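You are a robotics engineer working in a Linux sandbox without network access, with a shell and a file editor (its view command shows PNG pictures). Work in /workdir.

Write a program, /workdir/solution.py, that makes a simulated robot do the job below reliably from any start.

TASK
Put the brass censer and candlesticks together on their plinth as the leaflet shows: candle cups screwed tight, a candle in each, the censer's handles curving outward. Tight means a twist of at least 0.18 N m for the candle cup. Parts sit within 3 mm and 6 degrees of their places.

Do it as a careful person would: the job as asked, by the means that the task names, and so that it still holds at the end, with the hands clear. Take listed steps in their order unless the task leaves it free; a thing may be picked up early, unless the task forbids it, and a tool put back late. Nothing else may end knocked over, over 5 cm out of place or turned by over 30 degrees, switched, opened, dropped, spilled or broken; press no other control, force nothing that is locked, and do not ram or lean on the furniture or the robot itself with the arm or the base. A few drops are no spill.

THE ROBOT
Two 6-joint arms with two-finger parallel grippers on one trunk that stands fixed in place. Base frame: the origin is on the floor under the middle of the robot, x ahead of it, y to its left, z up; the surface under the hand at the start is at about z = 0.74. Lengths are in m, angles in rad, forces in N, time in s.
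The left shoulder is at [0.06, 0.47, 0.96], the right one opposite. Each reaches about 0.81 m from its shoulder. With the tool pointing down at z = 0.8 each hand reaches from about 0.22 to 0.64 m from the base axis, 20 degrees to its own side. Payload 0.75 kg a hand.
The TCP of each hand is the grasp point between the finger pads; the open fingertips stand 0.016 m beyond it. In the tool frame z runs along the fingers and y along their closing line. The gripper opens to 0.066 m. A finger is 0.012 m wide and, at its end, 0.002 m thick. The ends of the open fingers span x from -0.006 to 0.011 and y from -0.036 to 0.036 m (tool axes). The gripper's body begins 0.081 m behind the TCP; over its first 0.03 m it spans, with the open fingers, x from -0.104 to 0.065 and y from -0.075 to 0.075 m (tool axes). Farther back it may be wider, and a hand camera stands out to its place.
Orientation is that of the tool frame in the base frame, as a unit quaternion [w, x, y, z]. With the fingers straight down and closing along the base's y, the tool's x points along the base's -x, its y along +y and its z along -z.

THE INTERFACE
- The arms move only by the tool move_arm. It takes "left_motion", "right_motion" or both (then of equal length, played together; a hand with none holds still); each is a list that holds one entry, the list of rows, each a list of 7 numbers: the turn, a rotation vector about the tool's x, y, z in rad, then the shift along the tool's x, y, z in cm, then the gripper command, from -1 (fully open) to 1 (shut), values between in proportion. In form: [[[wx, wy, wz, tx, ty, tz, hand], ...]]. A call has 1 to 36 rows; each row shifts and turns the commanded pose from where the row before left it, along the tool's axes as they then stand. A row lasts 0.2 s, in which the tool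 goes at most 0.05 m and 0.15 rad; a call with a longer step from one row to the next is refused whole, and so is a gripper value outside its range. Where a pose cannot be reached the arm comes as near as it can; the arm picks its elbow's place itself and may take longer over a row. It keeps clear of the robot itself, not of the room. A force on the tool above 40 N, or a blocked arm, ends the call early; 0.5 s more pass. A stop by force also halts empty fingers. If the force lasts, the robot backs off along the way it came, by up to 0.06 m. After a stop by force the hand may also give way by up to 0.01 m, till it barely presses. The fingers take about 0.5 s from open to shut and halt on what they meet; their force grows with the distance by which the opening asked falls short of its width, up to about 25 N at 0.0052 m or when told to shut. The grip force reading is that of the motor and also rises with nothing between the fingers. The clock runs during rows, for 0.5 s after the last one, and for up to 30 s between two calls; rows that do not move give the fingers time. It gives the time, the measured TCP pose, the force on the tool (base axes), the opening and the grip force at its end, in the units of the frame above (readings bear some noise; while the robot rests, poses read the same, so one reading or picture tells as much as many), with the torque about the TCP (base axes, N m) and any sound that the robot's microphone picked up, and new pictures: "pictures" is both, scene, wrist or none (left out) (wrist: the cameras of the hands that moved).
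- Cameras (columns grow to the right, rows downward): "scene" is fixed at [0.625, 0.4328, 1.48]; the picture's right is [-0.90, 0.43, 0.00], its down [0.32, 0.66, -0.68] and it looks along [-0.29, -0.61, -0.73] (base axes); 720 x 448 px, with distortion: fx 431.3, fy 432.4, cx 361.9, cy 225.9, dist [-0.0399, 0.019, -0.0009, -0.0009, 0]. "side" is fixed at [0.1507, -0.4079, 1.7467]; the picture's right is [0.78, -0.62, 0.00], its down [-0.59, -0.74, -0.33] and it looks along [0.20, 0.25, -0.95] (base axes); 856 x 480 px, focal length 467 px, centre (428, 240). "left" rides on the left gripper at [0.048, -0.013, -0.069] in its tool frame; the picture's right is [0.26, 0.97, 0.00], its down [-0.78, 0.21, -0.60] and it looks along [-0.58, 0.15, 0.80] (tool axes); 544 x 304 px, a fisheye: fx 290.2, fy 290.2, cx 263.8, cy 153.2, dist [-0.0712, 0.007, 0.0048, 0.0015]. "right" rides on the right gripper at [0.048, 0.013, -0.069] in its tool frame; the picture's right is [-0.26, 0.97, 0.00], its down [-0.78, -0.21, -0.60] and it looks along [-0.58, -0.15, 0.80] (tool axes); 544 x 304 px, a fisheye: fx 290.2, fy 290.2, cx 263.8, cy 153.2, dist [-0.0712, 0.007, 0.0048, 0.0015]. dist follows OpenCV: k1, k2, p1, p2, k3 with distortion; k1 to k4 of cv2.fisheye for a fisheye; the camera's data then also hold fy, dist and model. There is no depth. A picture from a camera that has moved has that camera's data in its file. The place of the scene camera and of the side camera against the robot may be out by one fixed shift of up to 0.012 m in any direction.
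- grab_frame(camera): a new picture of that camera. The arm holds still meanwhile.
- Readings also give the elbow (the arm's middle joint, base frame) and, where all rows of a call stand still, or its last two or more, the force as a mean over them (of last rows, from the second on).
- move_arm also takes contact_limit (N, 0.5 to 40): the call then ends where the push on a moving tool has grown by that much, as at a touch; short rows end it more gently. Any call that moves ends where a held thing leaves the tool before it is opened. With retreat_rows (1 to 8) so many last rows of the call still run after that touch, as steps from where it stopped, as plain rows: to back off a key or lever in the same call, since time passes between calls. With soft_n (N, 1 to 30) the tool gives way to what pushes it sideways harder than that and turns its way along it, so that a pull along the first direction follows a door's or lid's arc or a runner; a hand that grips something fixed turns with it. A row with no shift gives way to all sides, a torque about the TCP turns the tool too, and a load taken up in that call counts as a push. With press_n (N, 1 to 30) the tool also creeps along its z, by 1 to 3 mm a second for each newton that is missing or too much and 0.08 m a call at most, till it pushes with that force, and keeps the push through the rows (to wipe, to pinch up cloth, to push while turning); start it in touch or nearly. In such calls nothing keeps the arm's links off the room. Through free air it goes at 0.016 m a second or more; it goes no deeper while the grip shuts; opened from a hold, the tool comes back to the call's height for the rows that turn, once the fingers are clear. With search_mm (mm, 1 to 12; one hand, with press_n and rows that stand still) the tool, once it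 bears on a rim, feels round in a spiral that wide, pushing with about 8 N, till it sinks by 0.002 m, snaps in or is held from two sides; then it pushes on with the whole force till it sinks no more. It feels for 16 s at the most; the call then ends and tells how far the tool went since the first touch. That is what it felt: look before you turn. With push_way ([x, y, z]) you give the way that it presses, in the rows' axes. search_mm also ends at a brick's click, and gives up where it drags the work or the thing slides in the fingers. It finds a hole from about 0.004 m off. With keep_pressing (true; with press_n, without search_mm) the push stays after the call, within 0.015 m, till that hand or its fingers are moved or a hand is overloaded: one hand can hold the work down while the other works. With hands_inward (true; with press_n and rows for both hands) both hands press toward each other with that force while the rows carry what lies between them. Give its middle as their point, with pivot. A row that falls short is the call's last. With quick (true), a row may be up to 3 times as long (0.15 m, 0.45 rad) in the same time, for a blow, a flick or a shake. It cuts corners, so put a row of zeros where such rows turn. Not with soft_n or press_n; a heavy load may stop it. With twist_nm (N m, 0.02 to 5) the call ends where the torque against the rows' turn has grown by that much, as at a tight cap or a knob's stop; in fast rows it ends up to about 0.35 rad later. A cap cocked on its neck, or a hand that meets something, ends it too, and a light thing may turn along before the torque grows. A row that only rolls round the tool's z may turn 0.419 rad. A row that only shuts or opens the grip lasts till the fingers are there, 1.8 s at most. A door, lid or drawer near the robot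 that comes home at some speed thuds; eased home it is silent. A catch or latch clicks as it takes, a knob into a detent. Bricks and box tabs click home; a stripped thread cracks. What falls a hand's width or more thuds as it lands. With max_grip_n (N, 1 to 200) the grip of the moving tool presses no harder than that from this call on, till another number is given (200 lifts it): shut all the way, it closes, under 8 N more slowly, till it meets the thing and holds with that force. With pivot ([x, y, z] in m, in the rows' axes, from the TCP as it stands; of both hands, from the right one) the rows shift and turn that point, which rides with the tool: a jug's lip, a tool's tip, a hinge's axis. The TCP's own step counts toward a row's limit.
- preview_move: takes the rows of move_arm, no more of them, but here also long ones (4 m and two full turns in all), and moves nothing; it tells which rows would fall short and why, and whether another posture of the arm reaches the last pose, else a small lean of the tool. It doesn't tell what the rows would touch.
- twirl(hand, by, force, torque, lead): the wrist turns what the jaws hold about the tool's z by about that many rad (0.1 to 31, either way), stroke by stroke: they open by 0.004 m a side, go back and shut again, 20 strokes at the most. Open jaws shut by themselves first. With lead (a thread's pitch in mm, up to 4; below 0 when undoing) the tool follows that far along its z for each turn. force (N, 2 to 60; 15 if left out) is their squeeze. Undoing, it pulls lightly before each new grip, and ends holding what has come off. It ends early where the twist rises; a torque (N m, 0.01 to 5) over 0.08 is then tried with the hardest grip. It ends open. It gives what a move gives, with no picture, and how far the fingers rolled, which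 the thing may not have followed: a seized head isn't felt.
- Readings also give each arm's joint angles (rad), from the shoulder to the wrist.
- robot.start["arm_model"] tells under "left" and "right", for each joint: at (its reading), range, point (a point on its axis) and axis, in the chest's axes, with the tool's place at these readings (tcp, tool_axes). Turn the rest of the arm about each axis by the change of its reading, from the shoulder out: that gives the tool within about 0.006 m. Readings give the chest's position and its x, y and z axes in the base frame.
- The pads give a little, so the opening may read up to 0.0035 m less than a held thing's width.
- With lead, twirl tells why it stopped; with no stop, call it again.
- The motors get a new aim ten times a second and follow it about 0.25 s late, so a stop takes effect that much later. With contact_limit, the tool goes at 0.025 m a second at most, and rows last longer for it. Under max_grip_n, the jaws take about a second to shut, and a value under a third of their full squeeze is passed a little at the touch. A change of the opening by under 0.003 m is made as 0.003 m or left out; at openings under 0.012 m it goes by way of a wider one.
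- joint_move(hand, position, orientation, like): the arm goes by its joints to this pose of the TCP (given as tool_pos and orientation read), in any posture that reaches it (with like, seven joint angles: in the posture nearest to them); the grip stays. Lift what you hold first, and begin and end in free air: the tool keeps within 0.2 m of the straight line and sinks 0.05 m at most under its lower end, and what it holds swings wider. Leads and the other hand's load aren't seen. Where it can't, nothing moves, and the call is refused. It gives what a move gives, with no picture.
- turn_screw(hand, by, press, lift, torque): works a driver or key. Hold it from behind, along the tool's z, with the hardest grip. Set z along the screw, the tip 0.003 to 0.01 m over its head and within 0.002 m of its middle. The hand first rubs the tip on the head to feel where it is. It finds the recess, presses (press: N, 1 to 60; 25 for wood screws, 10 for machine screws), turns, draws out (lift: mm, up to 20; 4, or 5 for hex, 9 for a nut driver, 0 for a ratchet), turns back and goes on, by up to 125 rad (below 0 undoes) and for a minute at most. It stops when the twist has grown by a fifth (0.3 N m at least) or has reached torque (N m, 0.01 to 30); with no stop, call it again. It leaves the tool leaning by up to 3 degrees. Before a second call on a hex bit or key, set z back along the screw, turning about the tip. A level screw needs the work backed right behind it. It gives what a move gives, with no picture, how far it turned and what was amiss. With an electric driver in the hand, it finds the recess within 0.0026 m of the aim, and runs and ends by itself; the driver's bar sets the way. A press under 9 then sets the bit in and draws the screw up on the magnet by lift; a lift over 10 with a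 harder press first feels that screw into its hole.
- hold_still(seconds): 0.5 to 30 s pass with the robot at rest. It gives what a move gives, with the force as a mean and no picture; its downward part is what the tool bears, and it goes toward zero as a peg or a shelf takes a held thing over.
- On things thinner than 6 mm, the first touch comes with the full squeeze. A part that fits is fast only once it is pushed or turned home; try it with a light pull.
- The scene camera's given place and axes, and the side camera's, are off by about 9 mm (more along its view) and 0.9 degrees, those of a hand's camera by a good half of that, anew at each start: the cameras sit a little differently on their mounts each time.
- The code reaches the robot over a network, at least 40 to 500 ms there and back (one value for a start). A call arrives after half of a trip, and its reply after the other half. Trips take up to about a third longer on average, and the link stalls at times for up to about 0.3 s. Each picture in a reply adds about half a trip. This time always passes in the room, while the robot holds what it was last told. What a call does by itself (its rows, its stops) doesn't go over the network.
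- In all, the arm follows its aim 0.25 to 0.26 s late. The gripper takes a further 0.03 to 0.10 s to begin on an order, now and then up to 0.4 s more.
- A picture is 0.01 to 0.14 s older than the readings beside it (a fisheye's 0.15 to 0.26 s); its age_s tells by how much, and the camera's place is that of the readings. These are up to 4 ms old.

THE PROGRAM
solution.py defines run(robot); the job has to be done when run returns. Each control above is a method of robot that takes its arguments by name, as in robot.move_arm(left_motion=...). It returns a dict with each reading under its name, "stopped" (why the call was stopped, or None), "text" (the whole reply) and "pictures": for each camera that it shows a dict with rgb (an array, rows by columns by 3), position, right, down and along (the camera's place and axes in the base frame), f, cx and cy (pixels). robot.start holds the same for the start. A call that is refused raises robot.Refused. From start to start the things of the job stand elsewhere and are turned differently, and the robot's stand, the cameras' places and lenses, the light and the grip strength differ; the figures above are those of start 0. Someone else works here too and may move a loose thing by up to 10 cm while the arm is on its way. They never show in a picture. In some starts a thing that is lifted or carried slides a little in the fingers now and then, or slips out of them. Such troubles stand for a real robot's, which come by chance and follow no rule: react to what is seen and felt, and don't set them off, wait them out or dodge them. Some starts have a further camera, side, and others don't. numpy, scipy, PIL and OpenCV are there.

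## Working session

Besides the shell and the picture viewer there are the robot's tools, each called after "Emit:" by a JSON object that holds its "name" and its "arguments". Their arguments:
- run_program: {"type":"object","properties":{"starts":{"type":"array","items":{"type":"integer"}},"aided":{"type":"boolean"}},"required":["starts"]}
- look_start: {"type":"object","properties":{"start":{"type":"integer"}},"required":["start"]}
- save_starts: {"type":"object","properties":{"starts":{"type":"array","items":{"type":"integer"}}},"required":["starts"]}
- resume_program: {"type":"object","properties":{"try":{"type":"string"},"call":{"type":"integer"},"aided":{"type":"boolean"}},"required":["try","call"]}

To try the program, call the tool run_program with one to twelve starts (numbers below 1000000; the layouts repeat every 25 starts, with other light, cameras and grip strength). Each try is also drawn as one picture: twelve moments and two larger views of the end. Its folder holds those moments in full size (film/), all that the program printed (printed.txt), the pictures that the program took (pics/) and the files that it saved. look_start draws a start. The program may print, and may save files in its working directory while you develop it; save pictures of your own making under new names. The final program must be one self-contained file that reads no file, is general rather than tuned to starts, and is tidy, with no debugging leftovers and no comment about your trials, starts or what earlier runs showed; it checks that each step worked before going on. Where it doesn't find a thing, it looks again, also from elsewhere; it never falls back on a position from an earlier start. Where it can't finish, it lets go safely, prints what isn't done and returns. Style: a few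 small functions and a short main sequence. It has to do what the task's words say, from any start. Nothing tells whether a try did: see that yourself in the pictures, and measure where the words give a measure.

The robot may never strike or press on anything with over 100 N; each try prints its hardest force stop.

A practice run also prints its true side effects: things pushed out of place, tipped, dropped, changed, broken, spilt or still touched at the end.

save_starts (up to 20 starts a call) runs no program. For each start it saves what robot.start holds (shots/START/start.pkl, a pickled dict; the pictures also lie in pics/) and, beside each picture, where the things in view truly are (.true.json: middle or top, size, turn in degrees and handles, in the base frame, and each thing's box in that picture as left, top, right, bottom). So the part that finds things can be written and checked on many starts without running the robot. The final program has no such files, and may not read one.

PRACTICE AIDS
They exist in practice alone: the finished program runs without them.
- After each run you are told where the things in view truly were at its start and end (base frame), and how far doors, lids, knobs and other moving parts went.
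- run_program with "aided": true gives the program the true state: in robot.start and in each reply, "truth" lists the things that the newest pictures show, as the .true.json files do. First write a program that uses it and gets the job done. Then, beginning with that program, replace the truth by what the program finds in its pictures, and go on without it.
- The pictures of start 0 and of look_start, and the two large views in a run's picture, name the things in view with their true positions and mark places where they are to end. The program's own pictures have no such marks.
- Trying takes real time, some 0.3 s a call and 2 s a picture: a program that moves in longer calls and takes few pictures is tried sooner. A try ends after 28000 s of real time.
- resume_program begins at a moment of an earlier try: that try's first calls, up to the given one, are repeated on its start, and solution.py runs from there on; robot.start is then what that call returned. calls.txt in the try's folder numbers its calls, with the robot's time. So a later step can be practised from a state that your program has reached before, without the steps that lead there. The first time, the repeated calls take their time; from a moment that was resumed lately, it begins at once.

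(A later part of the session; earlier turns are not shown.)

```bash
cd /workdir && cat src/a_geom.py src/b_shape.py src/c_parts.py
```

```text
"""Puts the brass altar set together on its plinth, in the leaflet's order.

The hand cameras do the measuring: the edges of known shapes are fitted to each picture, and one
filter keeps the parts' places together with the errors of the arms' readings.
"""
from dataclasses import dataclass

import cv2
import numpy as np
from scipy.linalg import block_diag
from scipy.spatial import ConvexHull, KDTree
from scipy.spatial.transform import Rotation

MM = 0.001
DEG = np.pi / 180
UP = np.array([0.0, 0.0, 1.0])


# ---------------------------------------------------------------- poses

def frame(place=(0, 0, 0), turn=(0, 0, 0)):
    """A pose from a place and a rotation vector or matrix."""
    pose = np.eye(4)
    pose[:3, :3] = turn if np.ndim(turn) == 2 else cv2.Rodrigues(np.array(turn, float))[0]
    pose[:3, 3] = place
    return pose


def inverse(pose):
    return frame(-pose[:3, :3].T @ pose[:3, 3], pose[:3, :3].T)


def apply(pose, points):
    return np.asarray(points) @ pose[:3, :3].T + pose[:3, 3]


def rotvec(matrix):
    return Rotation.from_matrix(matrix).as_rotvec()


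def nudged(pose, step):
    """The pose shifted and turned about its own origin, both in the outer axes."""
    return frame(pose[:3, 3] + step[:3], frame(turn=step[3:])[:3, :3] @ pose[:3, :3])


def raised(pose, height):
    return frame(UP * height) @ pose


def gap(goal, pose):
    """The step that nudges pose into goal."""
    return np.r_[goal[:3, 3] - pose[:3, 3], rotvec(goal[:3, :3] @ pose[:3, :3].T)]


def heading(pose):
    return np.arctan2(pose[1, 0], pose[0, 0])


def lean(pose):
    return np.arccos(np.clip(pose[2, 2], -1, 1))


def wrap(angle, period=2 * np.pi):
    return (angle + period / 2) % period - period / 2


def length(vectors):
    return np.linalg.norm(vectors, axis=-1)


def unit(vectors):
    return vectors / np.maximum(length(vectors), 1e-12)[..., None]


# ---------------------------------------------------------------- shapes

class Solid:
    """A counter-clockwise outline (mm), spun about z or, given a depth range, drawn out along y."""
    CELL = 0.25 * MM

    def __init__(self, outline, depth=None, hollow=False):
        self.corners = np.array(outline, float) * MM
        self.depth = None if depth is None else np.array(depth, float) * MM
        self.hollow = hollow
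        self.sides = np.roll(self.corners, -1, 0) - self.corners
        self.normals = unit(self.sides)[:, ::-1] * [1, -1]
        self.origin = self.corners.min(0) - 2 * MM
        self.raster = None

    def holds(self, points, margin):
        """Which points lie inside by more than the margin."""
        if self.raster is None:
            cells = (self.corners - self.origin) / self.CELL
            image = np.zeros(np.int32(cells.max(0) + 9)[::-1], np.uint8)
            cv2.fillPoly(image, [np.int32(np.round(cells * 16))], 1, shift=4)
            if self.depth is None and self.corners[:, 0].min() == 0:
                image[:, :9] = image[:, 9:10]
            inner, outer = (cv2.distanceTransform(m, cv2.DIST_L2, 3) for m in (image, 1 - image))
            self.raster = np.where(image, inner - 1, -outer) * self.CELL
        x, y, z = np.moveaxis(points, -1, 0)
        across = np.hypot(x, y) if self.depth is None else x
        rows, cols = (np.clip((v - o) / self.CELL + 0.5, 0, n - 1).astype(int)
                      for v, o, n in zip((z, across), self.origin[::-1], self.raster.shape))
        inside = self.raster[rows, cols] > margin
        if self.depth is not None:
            inside &= (y > self.depth[0] + margin) & (y < self.depth[1] - margin)
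        return inside

    def edges(self, pitch):
        """Rows of (point, tangent, the two faces' normals) along all edges."""
        def spread(size):
            count = max(1, int(size / pitch + 0.3))
            return (np.arange(count)[:, None] + 0.5) / count

        def lift(pair, y=0.0):
            return np.array([pair[0], y, pair[1]])

        rows, along_y = [], np.array([0.0, 1.0, 0.0])
        for i, corner in enumerate(self.corners):
            before, after = self.normals[i - 1], self.normals[i]
            if self.depth is not None:
                near, far = self.depth
                rows.append((lift(corner, near) + spread(far - near) * along_y * (far - near),
                             along_y, lift(before), lift(after)))
                for y, sign in ((near, -1), (far, 1)):
                    rows.append((lift(corner, y) + spread(length(self.sides[i])) * lift(self.sides[i]),
                                 unit(lift(self.sides[i])), sign * along_y, lift(after)))
            elif corner[0] > 0:
                angle = 2 * np.pi * spread(max(2 * np.pi * corner[0], 12 * pitch))
                out = np.hstack([np.cos(angle), np.sin(angle), 0 * angle])
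                rows.append((out * corner[0] + UP * corner[1], np.cross(UP, out),
                             out * before[0] + UP * before[1], out * after[0] + UP * after[1]))
        edges = np.concatenate([np.stack(np.broadcast_arrays(*row), 1) for row in rows])
        edges[:, 2:] *= -1 if self.hollow else 1
        return edges

    def bands(self, pitch):
        """Rows of (radius, height, the normal's radial and upward part) over a spun solid's outside."""
        rows = [np.zeros((0, 4))]
        for corner, side, normal in zip(self.corners, self.sides, self.normals):
            if self.depth is None and normal[0] > 0.05:
                count = max(1, int(length(side) / pitch + 0.3))
                places = corner + (np.arange(count)[:, None] + 0.5) / count * side
                rows.append(np.c_[places, np.tile(normal, (count, 1))])
        return np.concatenate(rows)


def block(x, y, z, hollow=False):
    """A box from its ranges (mm); a single number stands for a range about zero."""
    x, y = ((-v, v) if np.isscalar(v) else v for v in (x, y))
    return Solid([(x[0], z[0]), (x[1], z[0]), (x[1], z[1]), (x[0], z[1])], y, hollow)


class Shape:
    """A union of solids with pockets, which can tell what edges it shows to an eye.

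    A polished face does not show where it is seen at a grazing angle, since it then mirrors what lies behind.
    """

    def __init__(self, *solids, pitch=1.5, polished=True):
        self.solids, self.pitch, self.grazing = solids, pitch * MM, 0.11 * polished
        self.all_edges = np.concatenate([s.edges(self.pitch) for s in solids])
        self.bands = np.concatenate([s.bands(self.pitch) for s in solids])
        self.low, self.high = self.all_edges[:, 0].min(0), self.all_edges[:, 0].max(0)
        self.size, self.middle = length(self.high - self.low), (self.low + self.high) / 2
        self.dots = np.unique(np.round(self.all_edges[:, 0] / (4 * MM)), axis=0, return_index=True)[1]
        self.dots, self.real = self.all_edges[self.dots, 0], None

    def holds(self, points, margin=0.25 * MM):
        inside = np.zeros(points.shape[:-1], bool)
        for solid in self.solids:
            inside = inside & ~solid.holds(points, -margin) if solid.hollow else inside | solid.holds(points, margin)
        return inside

    def edges(self):
        """The solids' edges without those that lie flat on, or inside, the whole."""
        if self.real is None:
            point, _, first, second = np.moveaxis(self.all_edges, 1, 0)
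            ring = np.linspace(0, 2 * np.pi, 24, endpoint=False)[:, None, None] + 0.13
            around = np.cos(ring) * first + np.sin(ring) * np.cross(self.all_edges[:, 1], first)
            filled = self.holds(point + 1.2 * MM * around, 0).mean(0)
            sharp = (first * second).sum(1) < 0.5
            self.real = (filled > 0) & (filled < 0.9) & ~(sharp & (abs(filled - 0.5) < 0.09))
        return self.all_edges[self.real]

    def outline(self, eye):
        """Points, tangents, outward directions, and which of them are contours and which are creases."""
        point, tangent, first, second = np.moveaxis(self.edges(), 1, 0)
        facing = [(n * unit(eye - point)).sum(1) > self.grazing for n in (first, second)]
        contour = facing[0] != facing[1]
        crease = facing[0] & facing[1] & ((first * second).sum(1) < (0.7 if len(self.bands) else 0.98))
        parts = [(point, tangent, first + second, contour, crease)]
        radius, height, outward, upward = self.bands.T
        cosine = (radius - upward * (eye[2] - height) / outward) / max(np.hypot(*eye[:2]), 1e-6)
        for sign in (-1, 1):
            angle = np.arctan2(eye[1], eye[0]) + sign * np.arccos(np.clip(cosine, -1, 1))
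            out = np.c_[np.cos(angle), np.sin(angle), 0 * angle]
            parts.append((out * radius[:, None] + np.outer(height, UP), np.outer(outward, UP) - out * upward[:, None],
                          out * outward[:, None] + np.outer(upward, UP), abs(cosine) < 1, np.zeros(len(out), bool)))
        return [np.concatenate(column) for column in zip(*parts)]

    def hides(self, eye, points, margin=0.25 * MM):
        """Which points this shape hides from the eye; all in the shape's own frame."""
        rays = eye - points
        with np.errstate(divide='ignore', invalid='ignore'):
            ends = (np.array([self.low, self.high])[:, None] - points) / rays
        enter, leave = np.maximum(ends.min(0).max(1), 0), np.minimum(ends.max(0).min(1), 1)
        hit = enter < leave
        if hit.any():
            steps = enter[hit, None] + (leave - enter)[hit, None] * np.linspace(0.1, 1, 40) ** 1.6
            hit[hit] = self.holds(points[hit, None] + steps[..., None] * rays[hit, None], margin).any(1)
        return hit


# ---------------------------------------------------------------- the parts (mm, z up from the underside)

def spun(*profile, bore=0):
    """A turned solid from its (radius, height) profile, going up the outside."""
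    return Solid([(bore, profile[0][1]), *profile, (bore, profile[-1][1])])


@dataclass(eq=False)
class Kind:
    name: str
    shape: Shape
    period: float = 0       # the least turn that leaves it the same; 0 for a round thing
    matter: str = 'brass'
    grip: tuple = (0, 0)    # the x and z at which the fingers take it
    width: float = 0        # its width there
    flats: dict = None      # the bearings (degrees) at which the hand can take it, and how badly it then sees it
    bearer: object = None   # the kind on which it goes
    seat: tuple = (0, 0)    # its x and z there
    entry: float = 0        # how far above its seat it first meets its bearer


PLINTH = Kind('plinth', Shape(
    block(155.4, 52, (4.8, 26)), block((-156.3, -119.2), 55.9, (0, 10)), block((119.2, 156.3), 55.9, (0, 10)),
    block(29.8, 22.6, (20, 26), hollow=True),
    block((-137.8, -86.9), 25.6, (20, 26), hollow=True), block((86.9, 137.8), 25.6, (20, 26), hollow=True),
    pitch=4, polished=False), np.pi, 'rosewood')
PEDESTAL = Kind('pedestal', Shape(
    block(28.6, 22, (0, 13.8)), spun((19.3, 13.8), (19.3, 17.3), (12.7, 22.1), (13.1, 27.3), (17.4, 33.8)),
    block(7.6, 4.4, (33.8, 46.2)), pitch=2), np.pi,
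    grip=(0, 43), width=15, flats={90: 0, 270: 0}, bearer=PLINTH, seat=(0, 20), entry=6)
BOWL = Kind('bowl', Shape(
    spun((16.4, 0), (17.9, 3.3), (29.6, 15.6), (30, 23.2), (30, 32.6), (24.8, 41.8), (27.2, 50), (21.5, 50),
         (19.3, 18.3)),
    block((-47, -25), 8.9, (18.1, 35.6)), block((25, 47), 8.9, (18.1, 35.6)),
    block((-43.6, -34.9), 5.2, (20.5, 35.6), hollow=True), block((34.9, 43.6), 5.2, (20.5, 35.6), hollow=True),
    pitch=2), np.pi, grip=(0, 49), width=54, bearer=PEDESTAL, seat=(0, 34), entry=12)
HANDLE = Kind('handle', Shape(Solid(
    [(-4.1, 0), (3.9, 0), (3.1, 26.6), (7.5, 38.9), (16.7, 46.6), (19.6, 53.6), (14.7, 58), (3, 50), (-3.8, 33.8),
     (-4.2, 22)], (-5.6, 5.6))), 2 * np.pi,
    grip=(3.5, 40), width=11.5, flats={0: 0, 180: 3}, bearer=BOWL, seat=(39.2, 20.5), entry=15)
LID = Kind('lid', Shape(
    spun((18.4, 0), (18.1, 6), (26.1, 6), (26.4, 15.3), (21.9, 22.4), (9.3, 28.2), (9.3, 30.6), (2.4, 30.6),
         (2.4, 42.2)), pitch=2), grip=(0, 39.5), width=4.6, bearer=BOWL, seat=(0, 44), entry=6)
FINIAL = Kind('finial', Shape(
    spun((8.7, 0), (8.5, 2.3), (7.4, 6.7), (8.5, 8.3), (11.2, 14.4), (7.5, 23.1), (0.3, 32.2))),
    grip=(0, 15), width=21, bearer=LID, seat=(0, 31), entry=11)
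FOOT = Kind('candlestick foot', Shape(
    block(24.6, 24.6, (0, 14)), spun((21.5, 14), (21.9, 16.9), (16.8, 20.5), (16.9, 26.2), (3, 26.2), (3, 104.2)),
    pitch=2), np.pi / 2, grip=(0, 85), width=6, bearer=PLINTH, seat=(112.3, 20), entry=6)
STEM = Kind('stem', Shape(
    spun((8, 0), (11.4, 2.4), (8.7, 5.3), (13.8, 14.3), (13.8, 19.4), (13.2, 24.7), (5.6, 43.3), (8.4, 47.3),
         (10.9, 51.1), (8, 53), (9.5, 55.9), bore=3.7)),
    grip=(0, 19), width=27.8, bearer=FOOT, seat=(0, 27), entry=77)
PAN = Kind('drip pan', Shape(
    spun((10, 0), (28.7, 2.4), (29.1, 12), (27, 12), (25, 6.5), (13.3, 6.4), (11.1, 9.9), bore=3.7),
    pitch=2.5), grip=(0, 11), width=57, bearer=FOOT, seat=(0, 83), entry=21)
CUP = Kind('candle cup', Shape(
    spun((8, 0), (10.5, 2), (8.2, 4.6), (12.1, 10.2), (13.1, 25.1), (14.3, 28.6), (9.2, 28.6), (8.3, 14.9))),
    grip=(0, 26), width=25.5, bearer=FOOT, seat=(0, 93), entry=11)
CANDLE = Kind('candle', Shape(spun((7.9, 0), (7.9, 52.4), (1.3, 60.2)), pitch=2, polished=False), matter='wax',
              grip=(0, 42), width=16, bearer=CUP, seat=(0, 14.9), entry=14)
HANDLE_RACK = Kind('handle rack', Shape(block(14, 50.2, (0, 17.6)), pitch=3, polished=False), np.pi, 'wood')
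CANDLE_RACK = Kind('candle rack', Shape(block(15.1, 50.1, (0, 14.2)), pitch=3, polished=False), np.pi, 'wood')

TABLE, TRAY = 0.740, 0.744
CENSER_PARTS = (PEDESTAL, BOWL, LID, FINIAL, HANDLE_RACK)
CANDLESTICK_PARTS = (FOOT, STEM, PAN, CUP, CANDLE_RACK)
ORDER = (PEDESTAL, BOWL, HANDLE, LID, FINIAL, FOOT, STEM, PAN, CUP, CANDLE)
PAIRS = (HANDLE, FOOT, STEM, PAN, CUP, CANDLE)
RACKED = {HANDLE_RACK: HANDLE, CANDLE_RACK: CANDLE}
```

```bash
cd /workdir && cat src/d_view.py src/e_fit.py src/f_world.py
```

```text
# ---------------------------------------------------------------- pictures

def ramp(value, zero, one):
    return np.clip((value - zero) / (one - zero), 0, 1)


def matter_maps(colour):
    """For each material, how much each pixel looks like it."""
    red, green, blue = np.moveaxis(colour + 4, -1, 0)
    warm, yellow = np.log(red / green), np.log(green / blue)
    brass = np.maximum(ramp(yellow, 0.55, 0.75), ramp(green, 238, 252))
    wood = ramp(yellow, 0.12, 0.25) * ramp(warm, 0.55, 0.4)
    table = np.percentile(green[wood > 0.9], 70) if (wood > 0.9).any() else 1
    return dict(brass=cv2.morphologyEx(brass, cv2.MORPH_CLOSE, np.ones((3, 3))),
                wax=ramp(warm, 0.85, 1.15) * ramp(yellow, 0.7, 0.5),
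                wood=wood * ramp(yellow, 0.75, 0.6),
                rosewood=np.maximum(1 - wood, ramp(green / np.float32(table), 0.6, 0.4)),
                cloth=ramp(warm, 0.2, 0.35) * ramp(yellow, 0.28, 0.2))


class View:
    """A picture with its lens, its colour gradients and the camera's pose as far as it is known."""

    def __init__(self, picture, pose):
        self.lens, self.pose = picture, pose
        self.colour = cv2.GaussianBlur(picture['rgb'].astype(np.float32), (0, 0), 0.7)
        self.slopes = [cv2.Scharr(self.colour, -1, *order, scale=1 / 32) for order in ((1, 0), (0, 1))]
        self.matter = matter_maps(self.colour)
        self.size = np.array(self.colour.shape[1::-1])

    @property
    def eye(self):
        return self.pose[:3, 3]

    def project(self, points):
        """The pixels at which points show."""
        lens = self.lens
        points = (points - self.eye) @ self.pose[:3, :3]
        off_axis = np.maximum(length(points[..., :2]), 1e-9)
        angle = np.arctan2(off_axis, points[..., 2])
        bent = angle * np.polyval([*lens['dist'][::-1], 1], np.minimum(angle, 1.3) ** 2)
        return points[..., :2] * (bent / off_axis)[..., None] * [lens['f'], lens['fy']] + [lens['cx'], lens['cy']]

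    def sample(self, image, pixels):
        pixels = pixels.astype(np.float32)
        return cv2.remap(image, pixels, None, cv2.INTER_LINEAR, borderMode=cv2.BORDER_REPLICATE)

    def shows(self, points):
        pixels = self.project(points)
        return ((pixels > 4) & (pixels < self.size - 5)).all(-1)

    def contrast(self, pixels, normals):
        """How strongly the colour changes along the normals."""
        across, down = (self.sample(slope, pixels) for slope in self.slopes)
        return length(across * normals[..., :1] + down * normals[..., 1:])

    def steps(self, pixels, normals, reach):
        """Edges on the normal through each pixel: offsets, and strengths from 0 to 1."""
        offsets = np.arange(-reach - 1, reach + 1.01, 0.5)
        line = pixels[:, None] + offsets[:, None] * normals[:, None]
        aside = normals[:, None, ::-1] * [1, -1]
        profile = sum(self.contrast(line + shift * aside, normals[:, None]) for shift in (-1.2, 0, 1.2)) / 3
        before, middle, after = profile[:, :-2], profile[:, 1:-1], profile[:, 2:]
        peak = (middle > before) & (middle >= after)
        shift = 0.25 * (before - after) / np.minimum(before - 2 * middle + after, -1e-6)
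        strength = np.maximum(middle - 2.5, 0)
        strength = peak * strength / (strength + 8)
        best = np.argsort(-strength, 1)[:, :6]
        return [np.take_along_axis(a, best, 1) for a in (offsets[1:-1] + np.clip(shift, -0.5, 0.5), strength)]


# ---------------------------------------------------------------- fitting a shape to a picture

def spread_of(shift, turn):
    """A pose's covariance from its deviations in mm and degrees, one for all three axes or one each."""
    return np.diag(np.r_[np.ones(3) * shift * MM, np.ones(3) * turn * DEG] ** 2)


def lever(points):
    """How points, given from a centre, move with a nudge about that centre."""
    turning = np.swapaxes(np.cross(np.eye(3), points[..., None, :]), -1, -2)
    return np.concatenate([np.broadcast_to(np.eye(3), turning.shape), turning], -1)


def hidden(eye, points, things):
    """Which points the things hide from the eye."""
    result = np.zeros(len(points), bool)
    for thing in things:
        if not result.all():
            result[~result] = thing.hides(eye, points[~result])
    return result


class Trace:
    """The edges that a thing should show in a view, and how their pixels move when it is nudged."""

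    def __init__(self, view, kind, pose, others, most=240):
        self.view, self.kind, shape = view, kind, kind.shape
        eye = apply(inverse(pose), view.eye)
        point, tangent, outward, contour, crease = shape.outline(eye)
        keep = np.flatnonzero((contour | crease) & view.shows(apply(pose, point)))
        stride = 1 + len(keep) // (2 * most)
        keep = keep[::stride]
        keep = keep[~shape.hides(eye, point[keep])]
        keep = keep[~hidden(view.eye, apply(pose, point[keep]), others)]
        beyond = point[keep] + 1.5 * MM * unit(outward[keep])
        beyond += 0.1 * unit(beyond - eye)
        alike = [other for other in others if other.kind and other.kind.matter == kind.matter]
        self.rim = contour[keep] & ~shape.hides(eye, beyond) & ~hidden(view.eye, apply(pose, beyond), alike)
        self.weight = np.where(contour[keep], 1, 0.5)
        points = apply(pose, point[keep])
        self.pixels = view.project(points)
        slopes = np.stack([view.project(points + 1e-5 * axis) - self.pixels for axis in np.eye(3)], -1) / 1e-5
        along, out = (np.einsum('nij,nj->ni', slopes, v[keep] @ pose[:3, :3].T) for v in (tangent, outward))
        self.normals = unit(along)[:, ::-1] * [1, -1]
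        self.normals *= np.where((self.normals * out).sum(1) < 0, -1, 1)[:, None]
        self.motion = slopes @ lever(points - pose[:3, 3])
        self.across = np.einsum('ni,nij->nj', self.normals, self.motion)
        self.extent = (length(along) * shape.pitch * stride)[self.rim].sum()

    def border(self, pixels, normals, margin):
        """How much the thing's material lies inside the pixels and not outside."""
        inside, outside = (self.view.sample(self.view.matter[self.kind.matter], pixels + side * margin * normals)
                           for side in (-1, 1))
        return inside * (1 - outside)

    def rate(self, nudges, margin):
        """How well the rim lies on the picture after each nudge."""
        some = np.flatnonzero(self.rim)[::1 + self.rim.sum() // 70]
        pixels = self.pixels[some] + np.einsum('nij,kj->kni', self.motion[some], nudges)
        contrast = self.view.contrast(pixels, self.normals[some])
        return (self.border(pixels, self.normals[some], margin) + 0.5 * contrast / (contrast + 10)).mean(1)

    def doubt(self, spread):
        """How far the edges may be off, in pixels."""
        return np.sqrt(((self.across @ spread) * self.across).sum(1).mean())

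    def seek(self, spread, count=700):
        """The best of many nudges within the spread, drawn ever closer round the best so far."""
        values, vectors = np.linalg.eigh(spread)
        root, best, scale = vectors * np.sqrt(np.maximum(values, 0)), np.zeros(6), 1.3
        draws, doubt = np.random.default_rng(0), self.doubt(spread)
        while scale * doubt > 1:
            tries = np.vstack([best, best + scale * draws.normal(size=(count, 6))])
            margin = np.clip(0.5 * scale * doubt, 2, max(2, self.extent / 40))
            best = tries[np.argmax(self.rate(tries @ root.T, margin) - 0.004 * (tries ** 2).sum(1))]
            scale /= 2.2
        return root @ best

    def settle(self, spread, offset, blurs):
        """Draws the edges onto the picture's; offset is how far the pose is already from the expected one.

        Gives the further nudge, what the picture tells about it (matrix and vector) and the share of the
        edges that were met. A seventh unknown takes up a rim that shows a little too wide or too narrow.
        """
        found, strength = self.view.steps(self.pixels, self.normals, max(3, round(2.5 * blurs[0])))
        pixels = self.pixels[:, None] + found[..., None] * self.normals[:, None]
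        border = self.border(pixels, self.normals[:, None], 2)
        strength = strength * np.where(self.rim[:, None], 0.25 + 0.75 * border, 0.6)
        design, nudge = np.c_[self.across, self.rim], np.zeros(7)
        for blur in blurs:
            pull = strength * np.exp(-0.5 * ((found - (design @ nudge)[:, None]) / blur) ** 2)
            met = pull.sum(1) / (pull.sum(1) + 0.1)
            weighted = design.T * met * self.weight / max(1, len(met) / 80) / (0.5 * blur) ** 2
            matrix = weighted @ design + np.diag([0] * 6 + [1 / 0.4 ** 2])
            vector = weighted @ ((pull * found).sum(1) / (pull.sum(1) + 1e-9))
            link = matrix[:6, 6] / matrix[6, 6]
            info, told = matrix[:6, :6] - np.outer(link, matrix[6, :6]), vector[:6] - link * vector[6]
            told = told + info @ offset
            nudge[:6] = spread @ np.linalg.solve(np.eye(6) + info @ spread, told) - offset
            nudge[6] = (vector[6] - matrix[6, :6] @ nudge[:6]) / matrix[6, 6]
        return nudge[:6], info, told, np.average(met, weights=self.weight * (1 + self.rim))


@dataclass
class Fit:
    pose: np.ndarray
    info: np.ndarray
    told: np.ndarray
    met: float          # the share of the edges that were met
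    border: float       # the share of the rim at which the material ends
    extent: float       # the rim's length in pixels
    score: float


def refine(view, kind, expected, spread, others, pose):
    """Settles a thing's edges from a pose on; None where too little of it shows."""
    for blurs in ((2.5, 2.5, 2, 2, 1.5, 1.5), (1.5, 1.2, 1.2, 1, 1, 1)):
        trace = Trace(view, kind, pose, others)
        if trace.rim.sum() < 10:
            return None
        nudge, info, told, met = trace.settle(spread, gap(pose, expected), blurs)
        pose = nudged(pose, nudge)
    border = trace.border((trace.pixels + trace.motion @ nudge)[None], trace.normals, 2.5)[0, trace.rim].mean()
    off = gap(pose, expected)
    return Fit(pose, info, told, met, border, trace.extent,
               met + 0.3 * border - 0.002 * off @ np.linalg.solve(spread, off))


def fit(view, kind, expected, spread, others):
    """Fits a thing near its expected pose; None where too little of it would show."""
    trace = Trace(view, kind, expected, others)
    if trace.rim.sum() < 10 or trace.extent < max(40, 10 * trace.doubt(spread)):
        return None
    starts = [expected] + ([nudged(expected, trace.seek(spread))] if trace.doubt(spread) > 1.5 else [])
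    fits = [found for start in starts if (found := refine(view, kind, expected, spread, others, start))]
    return max(fits, key=lambda found: found.score, default=None)


# ---------------------------------------------------------------- what is known of the things' places

def carried(arm_to_point, axes=np.eye(3)):
    """How a point moves and turns with a nudge, given in those axes, of the thing that carries it."""
    return np.vstack([lever(arm_to_point), np.eye(6)[3:]]) @ block_diag(axes, axes)


class Body:
    """A thing with its pose on its parent: another thing, a hand or, with none, the table."""

    def __init__(self, kind):
        self.kind, self.parent, self.local = kind, None, np.eye(4)
        self.seen = None        # in the newest picture: True, False, or None if it was out of sight
        self.sightings = 0

    @property
    def pose(self):
        return self.local if self.parent is None else self.parent.pose @ self.local

    @property
    def place(self):
        return self.pose[:3, 3]

    def rests_on(self, other):
        return self.parent is other or isinstance(self.parent, Body) and self.parent.rests_on(other)

    def motion(self, point):
        return carried(point - self.place, np.eye(3) if self.parent is None else self.parent.pose[:3, :3])

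    def correct(self, step):
        self.local = nudged(self.local, step)

    @property
    def dots(self):
        return apply(self.pose, self.kind.shape.dots)

    def hides(self, eye, points):
        inward = inverse(self.pose)
        return self.kind.shape.hides(apply(inward, eye), apply(inward, points))


class World:
    """A Kalman filter over the poses of all things and the errors of both arms."""

    def __init__(self):
        self.cov, self.slots, self.bodies = np.zeros((0, 0)), {}, []
        self.back = 0.5         # the farthest x of any thing

    def reset(self, node, spread):
        """Forgets what was known of a thing or an arm, but for this spread."""
        if node not in self.slots:
            self.slots[node] = slice(len(self.cov), len(self.cov) + len(spread))
            self.cov = block_diag(self.cov, spread)
        self.fade(self.slots[node], 0, spread)

    def fade(self, slot, kept, spread):
        self.cov[slot] *= kept
        self.cov[:, slot] *= kept
        self.cov[slot, slot] += spread

    def loosen(self, body, spread):
        self.fade(self.slots[body], 1, spread)

    def put(self, body, parent, pose, spread):
        """Notes that a body is now on that parent."""
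        body.parent, body.local = parent, pose if parent is None else inverse(parent.pose) @ pose
        self.reset(body, spread)
        if body not in self.bodies:
            self.bodies.append(body)
        return body

    def forget(self, body):
        self.bodies = [b for b in self.bodies if b is not body and not b.rests_on(body)]

    def of_kind(self, kind):
        return [body for body in self.bodies if body.kind is kind]

    def motion(self, node, point):
        """How a point that rides on the node moves with each of the unknowns."""
        rows = np.zeros((6, len(self.cov)))
        while node is not None:
            rows[:, self.slots[node]] = node.motion(point)
            node = node.parent
        return rows

    def measure(self, arm, view, body):
        """Fits one body to the view and learns from it."""
        view.pose = arm.camera
        link = self.motion(body, body.place) - self.motion(arm, body.place)
        ray = body.place - view.eye
        noise = spread_of(0.1 + 0.7 * length(ray), 0.02 / body.kind.shape.size)
        noise[:3, :3] += np.outer(ray, ray) * 0.004 ** 2
        spread = link @ self.cov @ link.T + noise
        others = [arm.pads() if body.parent is arm else arm.fingers()] + [b for b in self.bodies if b is not body]
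        found = fit(view, body.kind, body.pose, spread, others)
        body.found = found  # dbg
        body.seen = None if found is None else bool(found.met > 0.55 and found.border > 0.2)
        if body.seen:
            gain = self.cov @ link.T @ np.linalg.inv(np.eye(6) + found.info @ spread)
            step = gain @ found.told
            self.cov = self.cov - gain @ found.info @ link @ self.cov
            self.cov = (self.cov + self.cov.T) / 2
            for node, slot in self.slots.items():
                node.correct(step[slot])
            view.pose = arm.camera
            body.sightings += 1
        return body.seen

    def study(self, arm, view):
        """Fits all bodies to the view: first what is in the hand, then the large and the well known."""
        def order(body):
            size = body.kind.shape.size / length(body.place - view.eye)
            doubt = np.sqrt(np.trace(self.cov[self.slots[body], self.slots[body]][:3, :3]))
            return body.parent is not arm, -size / (doubt + 3 * MM)

        for body in sorted(self.bodies, key=order):
            body.seen = None
            if length(body.place - view.eye) < 0.4 + body.kind.shape.size / 2:
                self.measure(arm, view, body)
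```

```bash
cd /workdir && cat src/g_arm.py src/h_travel.py
```

```text
# ---------------------------------------------------------------- the arms

JOINTS = [0, 1, 3, 4, 5, 6]
WIDEST = 0.066
FINGER_HULLS = [ConvexHull(np.array(corners) * MM).equations for corners in (
    [(9, 0, 16), (-1, 0, 16), (-23, 0, -45), (16, 0, -45), (14, 21, -19), (-14, 21, -19)],
    [(14, 19, -17), (16, 31, -21), (17, 36, -32), (21, 33, -55), (-21, 36, -30), (-26, 0, -55), (16, 0, -55),
     (-26, 55, -60)])]


class Trouble(Exception):
    """A step did not work out."""


def within_hull(eye, points, planes, margin):
    """Which lines from the eye to the points pass through a convex hull."""
    start, end = (p @ planes[:, :3].T + planes[:, 3] - margin for p in (eye, points))
    crossing = start / np.where(start == end, 1e-12, start - end)
    enter, leave = np.where(start > 0, crossing, 0).max(1), np.where(end > 0, crossing, 1).min(1)
    return (enter < leave) & ~((start > 0) & (end > 0)).any(1)


@dataclass
class Fingers:
    pose: np.ndarray
    width: float
    margin: float
    kind = None

    def hides(self, eye, points):
        inward, result = inverse(self.pose), np.zeros(len(points), bool)
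        for side in (-1, 1):
            start, ends = (apply(inward, p) * [1, side, 1] - [0, self.width / 2, 0] for p in (eye, points))
            for planes in FINGER_HULLS:
                result |= within_hull(start, ends, planes, self.margin)
        return result


class Linkage:
    """An arm's geometry, with the errors by which its hand lies elsewhere than it is read.

    The errors: joint offsets, sag, play, the hand's mount, the shoulder's mount, and a rest that holds
    only near the present posture.
    """
    parent = None
    REST = spread_of(1.0, 0.25)
    SPREAD = block_diag(np.diag(np.r_[[0.03] * 6, 0.05, 0.05, 0.3, [0.003] * 6] ** 2),
                        spread_of(1.5, 0.5), spread_of(3, 0.3), REST)

    def __init__(self, start, side):
        model = start['arm_model'][side]
        chest = frame(start['chest position'], np.array(start['chest axes']).T)
        self.zero = np.array(model['at'])[JOINTS]
        self.axes = unit(np.array(model['axis'])[JOINTS] @ chest[:3, :3].T)
        self.points = apply(chest, np.array(model['point'])[JOINTS])
        self.tool = chest @ frame(model['tcp'], Rotation.from_matrix(np.array(model['tool_axes']).T).as_matrix())
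        self.low, self.high = (np.array(model['range'])[JOINTS] + [0.08, -0.08]).T
        self.low[2], self.low[4] = 0.33, 0.3        # short of the stretched elbow and the straight wrist
        self.shoulder = self.points[1]
        self.errors = np.zeros(len(self.SPREAD))
        self.joints, self.slack, self.misread = self.zero, np.zeros(6), np.eye(4)

    def chain(self, joints):
        """The tool's pose by the plain geometry, and the joints' axes and places."""
        pose, axes, points = np.eye(4), [], []
        for axis, point, angle in zip(self.axes, self.points, joints - self.zero):
            axes.append(pose[:3, :3] @ axis)
            points.append(apply(pose, point))
            turn = frame(turn=axis * angle)
            turn[:3, 3] = point - turn[:3, :3] @ point
            pose = pose @ turn
        return pose @ self.tool, np.array(axes), np.array(points)

    def burdens(self, joints):
        """Numbers in proportion to the arm's weight on the shoulder, the elbow and the wrist."""
        pose, _, points = self.chain(joints)
        outward = unit((points[4] - self.shoulder) * [1, 1, 0])
        elbow, wrist, hand = (np.array([points[2], points[4], apply(pose, -0.1 * UP)]) - self.shoulder) @ outward
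        return 0.8 * elbow + 0.4 * wrist + hand, 0.4 * wrist + hand - 1.4 * elbow, wrist - hand

    def bending(self, joints):
        """How the true joint angles depend on the first errors."""
        sag = np.zeros((6, 3))
        sag[[1, 2, 4], [0, 1, 2]] = self.burdens(joints)
        return np.c_[np.eye(6), sag, np.diag(self.slack)]

    def hand_at(self, joints):
        """The hand's true pose at these joint readings, and how it moves with each joint."""
        bend, mount, base, rest = np.split(self.errors, [15, 21, 27])
        pose, axes, points = self.chain(joints + self.bending(joints) @ bend)
        slopes = np.vstack([np.cross(axes, pose[:3, 3] - points).T, axes.T])
        stand = frame(self.shoulder + base[:3], base[3:]) @ frame(-self.shoulder)
        return nudged(stand @ pose @ self.misread @ frame(mount[:3], mount[3:]), rest), slopes

    def correct(self, step):
        self.errors = self.errors + step
        self.pose, slopes = self.hand_at(self.joints)
        self.effects = np.c_[slopes @ self.bending(self.joints), carried(np.zeros(3), self.pose[:3, :3]),
                             carried(self.pose[:3, 3] - self.shoulder), np.eye(6)]

    def motion(self, point):
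        return carried(point - self.pose[:3, 3]) @ self.effects

    def posture_toward(self, goal):
        """An ordinary posture, with the arm and the hand turned the way of the goal."""
        bearings = [np.arctan2(*(place - self.shoulder)[1::-1]) for place in (goal[:3, 3], self.points[4])]
        joints = np.array([self.zero[0] + self.axes[0, 2] * (bearings[0] - bearings[1]), 0.5, 1.2, 0, 1.4, 0])
        pose, axes, _ = self.chain(joints)
        joints[5] = wrap(np.sign(axes[5, 2]) * (heading(goal) - heading(pose)))
        return joints

    def solve(self, goal, joints=None, stiff=0.3):
        """The joints that bring the hand nearest to a pose, and by how much they miss it.

        stiff is the length by which a turn's error counts against a shift's.
        """
        joints = np.clip(self.posture_toward(goal) if joints is None else joints, self.low, self.high)
        weights = np.repeat([1, stiff], 3)
        for _ in range(25):
            pose, slopes = self.hand_at(joints)
            miss, slopes = gap(goal, pose) * weights, slopes * weights[:, None]
            for _ in range(2):
                step = np.linalg.solve(slopes.T @ slopes + 1e-5 * np.eye(6), slopes.T @ miss)
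                stuck = (joints <= self.low) & (step < 0) | (joints >= self.high) & (step > 0)
                slopes = slopes * ~stuck
            joints = np.clip(joints + step / max(1, abs(step).max() / 0.4), self.low, self.high)
            if abs(step).max() < 1e-4:
                break
        return joints, length(miss)


class Arm(Linkage):
    """Moves an arm by its joints, taking up the band in which each of them sticks."""

    def __init__(self, robot, world, side):
        super().__init__(robot.start, side)
        self.robot, self.world, self.side = robot, world, side
        world.reset(self, self.SPREAD)
        self.note(robot.start)
        picture = robot.start['pictures'][side]
        axes = Rotation.from_matrix(np.array([picture[k] for k in ('right', 'down', 'along')]).T).as_matrix()
        self.mount = inverse(self.read) @ frame(picture['position'], axes)
        self.bias, self.opening = np.zeros(6), WIDEST
        self.lose_aim()

    @property
    def camera(self):
        return self.pose @ self.mount

    @property
    def place(self):
        return self.pose[:3, 3]

    @property
    def load(self):
        return next((body for body in self.world.bodies if body.parent is self), None)

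    def fingers(self, margin=1.2 * MM):
        return Fingers(self.pose, self.width, margin)

    def pads(self):
        """The fingers as they hide what they hold, whose edges show right up to them."""
        return Fingers(self.pose, max(self.width, self.load.kind.width * MM) + 1.2 * MM, 0)

    def note(self, reply):
        """Takes in the readings of a reply."""
        joints = np.array(reply[self.side + '_joint angles'])[JOINTS]
        kept, end = np.exp(-length(joints - self.joints) / 0.6), self.world.slots[self].stop
        self.world.fade(slice(end - 6, end), kept, (1 - kept ** 2) * self.REST)
        self.errors[-6:] *= kept
        w, *xyz = reply[self.side + '_orientation']
        self.read = frame(reply[self.side + '_tool_pos'], Rotation.from_quat([*xyz, w]).as_matrix())
        self.joints, self.misread = joints, inverse(self.chain(joints)[0]) @ self.read
        self.width, self.reply = reply[self.side + '_gripper_width'], reply
        self.correct(0)
        return reply

    def lose_aim(self):
        """After a stop the robot goes on from about where the hand is."""
        self.aim, self.command, self.slack, self.anchored = self.joints, self.read, np.zeros(6), False

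    def anchor(self):
        """Sets the robot's commanded pose to a known one; the hand must be in free air."""
        self.command = self.chain(self.aim)[0]
        *xyz, w = Rotation.from_matrix(self.command[:3, :3]).as_quat()
        self.note(self.robot.joint_move(hand=self.side, position=self.command[:3, 3].tolist(), orientation=[w, *xyz],
                                        like=np.insert(self.aim, 2, 0).tolist()))
        self.anchored = True

    def send(self, commands, **options):
        """Plays commanded poses; tells whether they ran to their end."""
        rows = []
        for command in commands:
            whole = gap(command, self.command)
            count = int(max(length(whole[:3]) / 0.047, length(whole[3:]) / 0.14)) + 1
            for _ in range(count):
                shift, turn = whole.reshape(2, 3) / count @ self.command[:3, :3]
                rows.append([*turn, *100 * shift, 1 - 2 * self.opening / WIDEST])
                self.command = nudged(self.command, whole / count)
        for first in range(0, len(rows), 36):
            motion = {self.side + '_motion': [np.array(rows[first:first + 36]).tolist()]}
            if self.note(self.robot.move_arm(**motion, **options))['stopped']:
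                self.lose_aim()
                return False
        return True

    def paced(self, path, speed):
        """Points along a path of joint angles, one for each row, easing in and out."""
        poses = [self.chain(joints)[0] for joints in path]
        steps = np.array([gap(b, a) for a, b in zip(poses, poses[1:])])
        rows = np.max([abs(np.diff(path, axis=0))[:, :3].max(1) / 0.07, length(steps[:, :3]) / 0.025,
                       length(steps[:, 3:]) / 0.09], 0) / speed
        rows = np.r_[0, np.cumsum(rows + 1e-9)]
        share = np.linspace(0, 1, int(rows[-1]) + 3)[1:]
        return np.array([np.interp(share ** 2 * (3 - 2 * share) * rows[-1], rows, angles) for angles in path.T]).T

    def lag(self, joints, slack):
        """How far the joints trail their aims under weight and friction, going the ways of slack (-1, 0 or 1)."""
        burden = self.burdens(joints)[0]
        sag, friction = [0, -5 - 27 * burden, -6, 0, -2, 0], [2.7, 8 + 14 * burden, 7, 3, 3.5, 3]
        return (sag + slack * friction) / 1000 + self.bias

    def follow(self, path, speed=1.0, free=True, **options):
        """Goes along a path of joint angles; after a move in free air it learns from what is left over."""
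        aims, reached, start = [], self.joints, self.joints
        for joints in self.paced(np.array([self.joints, *path]), speed):
            moving = abs(joints - reached) > 0.0008
            slack = np.where(moving, np.sign(joints - reached), self.slack)
            if not aims and (slack != self.slack).any():
                aims.append(np.where(slack != self.slack, reached + self.lag(reached, slack), self.aim))
            self.slack, reached = slack, np.where(moving, joints, reached)
            self.aim = np.where(moving, joints + self.lag(joints, slack), self.aim)
            aims.append(self.aim)
        if not self.send([self.chain(aim)[0] for aim in aims + aims[-1:]], **options):
            raise Trouble(f'the {self.side} arm was stopped: {self.reply["stopped"]}')
        if free and self.anchored:
            self.bias += 0.3 * np.clip(reached - self.joints, -0.01, 0.01) * ((self.joints - start) * self.slack > 0.008)

    def relax(self):
        """Stops pressing."""
        self.slack = np.zeros(6)
        self.aim = self.joints + self.lag(self.joints, self.slack)
        self.send([self.chain(self.aim)[0]])

    def line_to(self, goal):
        """The joint path of a straight line."""
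        whole, path = gap(goal, self.pose), [self.joints]
        for share in np.linspace(0, 1, 2 + int(length(whole[:3]) / 0.015 + length(whole[3:]) / 0.2))[1:]:
            path.append(self.solve(nudged(self.pose, share * whole), path[-1])[0])
        return path[1:]

    def glide(self, goal, speed=0.5, **options):
        self.follow(self.line_to(goal), speed, **options)

    def set_opening(self, opening, **options):
        self.opening = np.clip(opening, 0, WIDEST)
        self.send([self.command] * 4, **options)

    def picture(self):
        self.send([self.command], pictures='wrist')
        return self.reply['pictures'][self.side]

    def look(self):
        """Takes a picture and learns from it."""
        view = View(self.picture(), self.camera)
        self.world.study(self, view)
        return view


def finger_edges(width):
    """Points on the fingertips' outline in the hand's frame, with the direction in which each finger ends."""
    near, far, inner, outer = np.array([(9.14, 0.14, 16), (-1.14, 0, 16), (-10.2, 2.4, -10), (14.7, 15.5, -15)]) * MM
    rows = []
    for start, end, shares, outward in ((near, far, np.linspace(0.2, 0.8, 8), (0, -1, 0)),
                                        (far, inner, np.linspace(0.1, 1, 16), (0, -1, 0)),
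                                        (near, outer, np.linspace(0.1, 0.75, 16), (1, 0, 1))):
        points = start + shares[:, None] * (end - start) + [0, width / 2, 0]
        rows += [np.stack(np.broadcast_arrays(points, unit(end - start), outward), 1) * [1, side, 1]
                 for side in (-1, 1)]
    return np.moveaxis(np.concatenate(rows), 1, 0)


def fit_mount(mount, width, pictures):
    """The camera's true pose on the hand, by the dark fingertips in the brightest of several pictures."""
    view = View(dict(pictures[0], rgb=np.max([picture['rgb'] for picture in pictures], 0)), mount)
    points, tangents, outward = finger_edges(width)
    pixels = view.project(points)
    normals = unit(view.project(points + 1e-4 * tangents) - pixels)[:, ::-1] * [1, -1]
    normals *= np.sign(((view.project(points + 1e-4 * outward) - pixels) * normals).sum(1))[:, None]

    def rate(shifts):
        moved = view.project(points[::3] - shifts[:, None])
        inside, outside = (view.sample(view.colour, moved + side * normals[::3]).sum(-1) for side in (-2, 2))
        return np.clip(np.log((outside + 10) / (inside + 10)), -0.5, 0.8).mean(1)

    grid = np.stack(np.meshgrid(*[np.arange(-15, 15.1, 1) * MM] * 3), -1).reshape(-1, 3)
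    nudge, spread = np.r_[grid[rate(grid).argmax()], 0, 0, 0], spread_of(5, 0.35)
    for blur in (3, 2, 2, 1.5, 1, 1, 1):
        pixels = []
        for change in np.vstack([np.zeros(6), 1e-6 * np.eye(6)]):
            view.pose = nudged(mount, nudge + change)
            pixels.append(view.project(points))
        design = ((np.array(pixels[1:]) - pixels[0]) * normals).sum(-1) / 1e-6
        found, strength = view.steps(pixels[0], normals, 6)
        pull = strength * np.exp(-0.5 * (found / blur) ** 2)
        weighted = design / (pull.sum(1) + 0.1) * 4
        nudge = nudge + np.linalg.solve(weighted * pull.sum(1) @ design.T + np.linalg.inv(spread),
                                        weighted @ (pull * found).sum(1) - np.linalg.solve(spread, nudge))
    return nudged(mount, nudge), (pull.sum(1) > 0.1).mean()


# ---------------------------------------------------------------- keeping clear

def downward(place, bearing, pitch=0.0):
    """A hand pose whose camera looks toward the bearing, with the fingers swung out that way by the pitch."""
    return frame(place, UP * bearing) @ frame(turn=(0, np.pi - pitch, 0))


def hand_boxes(opening):
    """Boxes that hold the fingers, the gripper's body and its camera, as pairs of corners in the hand's frame."""
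    fingers = np.array([[(-5, 0, 8), (11, 6, 16)], [(-8, 0, -2), (12, 11, 8)], [(-13, 0, -16), (15, 19, -2)],
                        [(-21, 0, -32), (17, 35, -16)], [(-27, 0, -81), (21, 42, -32)]]) * MM + [0, opening / 2, 0]
    rest = np.array([[(25, -35, -100), (68, 35, -55)], [(-45, -75, -160), (45, 75, -81)],
                     [(-104, -28, -160), (0, 28, -81)]]) * MM
    return np.concatenate([fingers, np.sort(fingers * [1, -1, 1], axis=1), rest])


class Room:
    """What the hand has to keep clear of: the things, the table, and the leaflet that leans back behind them."""

    def __init__(self, world, skip=None):
        standing = [body for body in world.bodies if body is not skip and not isinstance(body.parent, Arm)]
        self.dots = np.concatenate([np.zeros((0, 3))] + [body.dots for body in standing])
        self.back = world.back = max(world.back, self.dots[:, 0].max(initial=0))

    def clearance(self, pose, boxes):
        """The least distance from these boxes of the hand to anything."""
        near = apply(inverse(pose), self.dots[length(self.dots[:, :2] - pose[:2, 3]) < 0.22])[:, None]
        things = length(np.maximum(np.maximum(boxes[:, 0] - near, near - boxes[:, 1]), 0)).min(initial=1)
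        picks = np.indices((2, 2, 2)).reshape(3, -1).T
        x, _, z = apply(pose, boxes[:, picks, range(3)].reshape(-1, 3)).T
        leaflet = (self.back + 0.05 + 0.55 * (z - TABLE) - x).min()
        return min(things, leaflet, z.min() - TABLE + 8 * MM)


def travel(arm, joints):
    """Goes to a posture: straight up, across above all things, and straight down."""
    room, goal, boxes = Room(arm.world), arm.hand_at(joints)[0], hand_boxes(arm.opening)
    if arm.load:
        dots = apply(arm.load.local, arm.load.kind.shape.dots)
        boxes = np.concatenate([boxes, [[dots.min(0), dots.max(0)]]])
    for height in max(arm.place[2], goal[2, 3]) + np.arange(0, 0.2, 0.015):
        first, last = (arm.solve(raised(pose, height - pose[2, 3]), seed, 0.1)[0]
                       for pose, seed in ((arm.pose, arm.joints), (goal, joints)))
        if min(room.clearance(arm.hand_at(q)[0], boxes) for q in np.linspace(first, last, 16)) > 0.022:
            break
    dbg('travel height %.3f' % height)
    for stop, speed in ((first, 0.7), (last, 1), (joints, 0.7)):
        if abs(stop - arm.joints).max() > 0.02 or stop is joints:
            arm.follow([stop], speed)
        if not arm.anchored and stop is last:
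            arm.anchor()


def look_at(arm, x, y, bearing, height=0.23):
    """Brings the camera over a place on the table, to look at it toward the bearing."""
    ahead = 0.45 * (height + 0.07) - 0.048
    pose = downward((x - ahead * np.cos(bearing), y - ahead * np.sin(bearing), TABLE + height), bearing)
    travel(arm, arm.solve(pose, stiff=0.1)[0])
```

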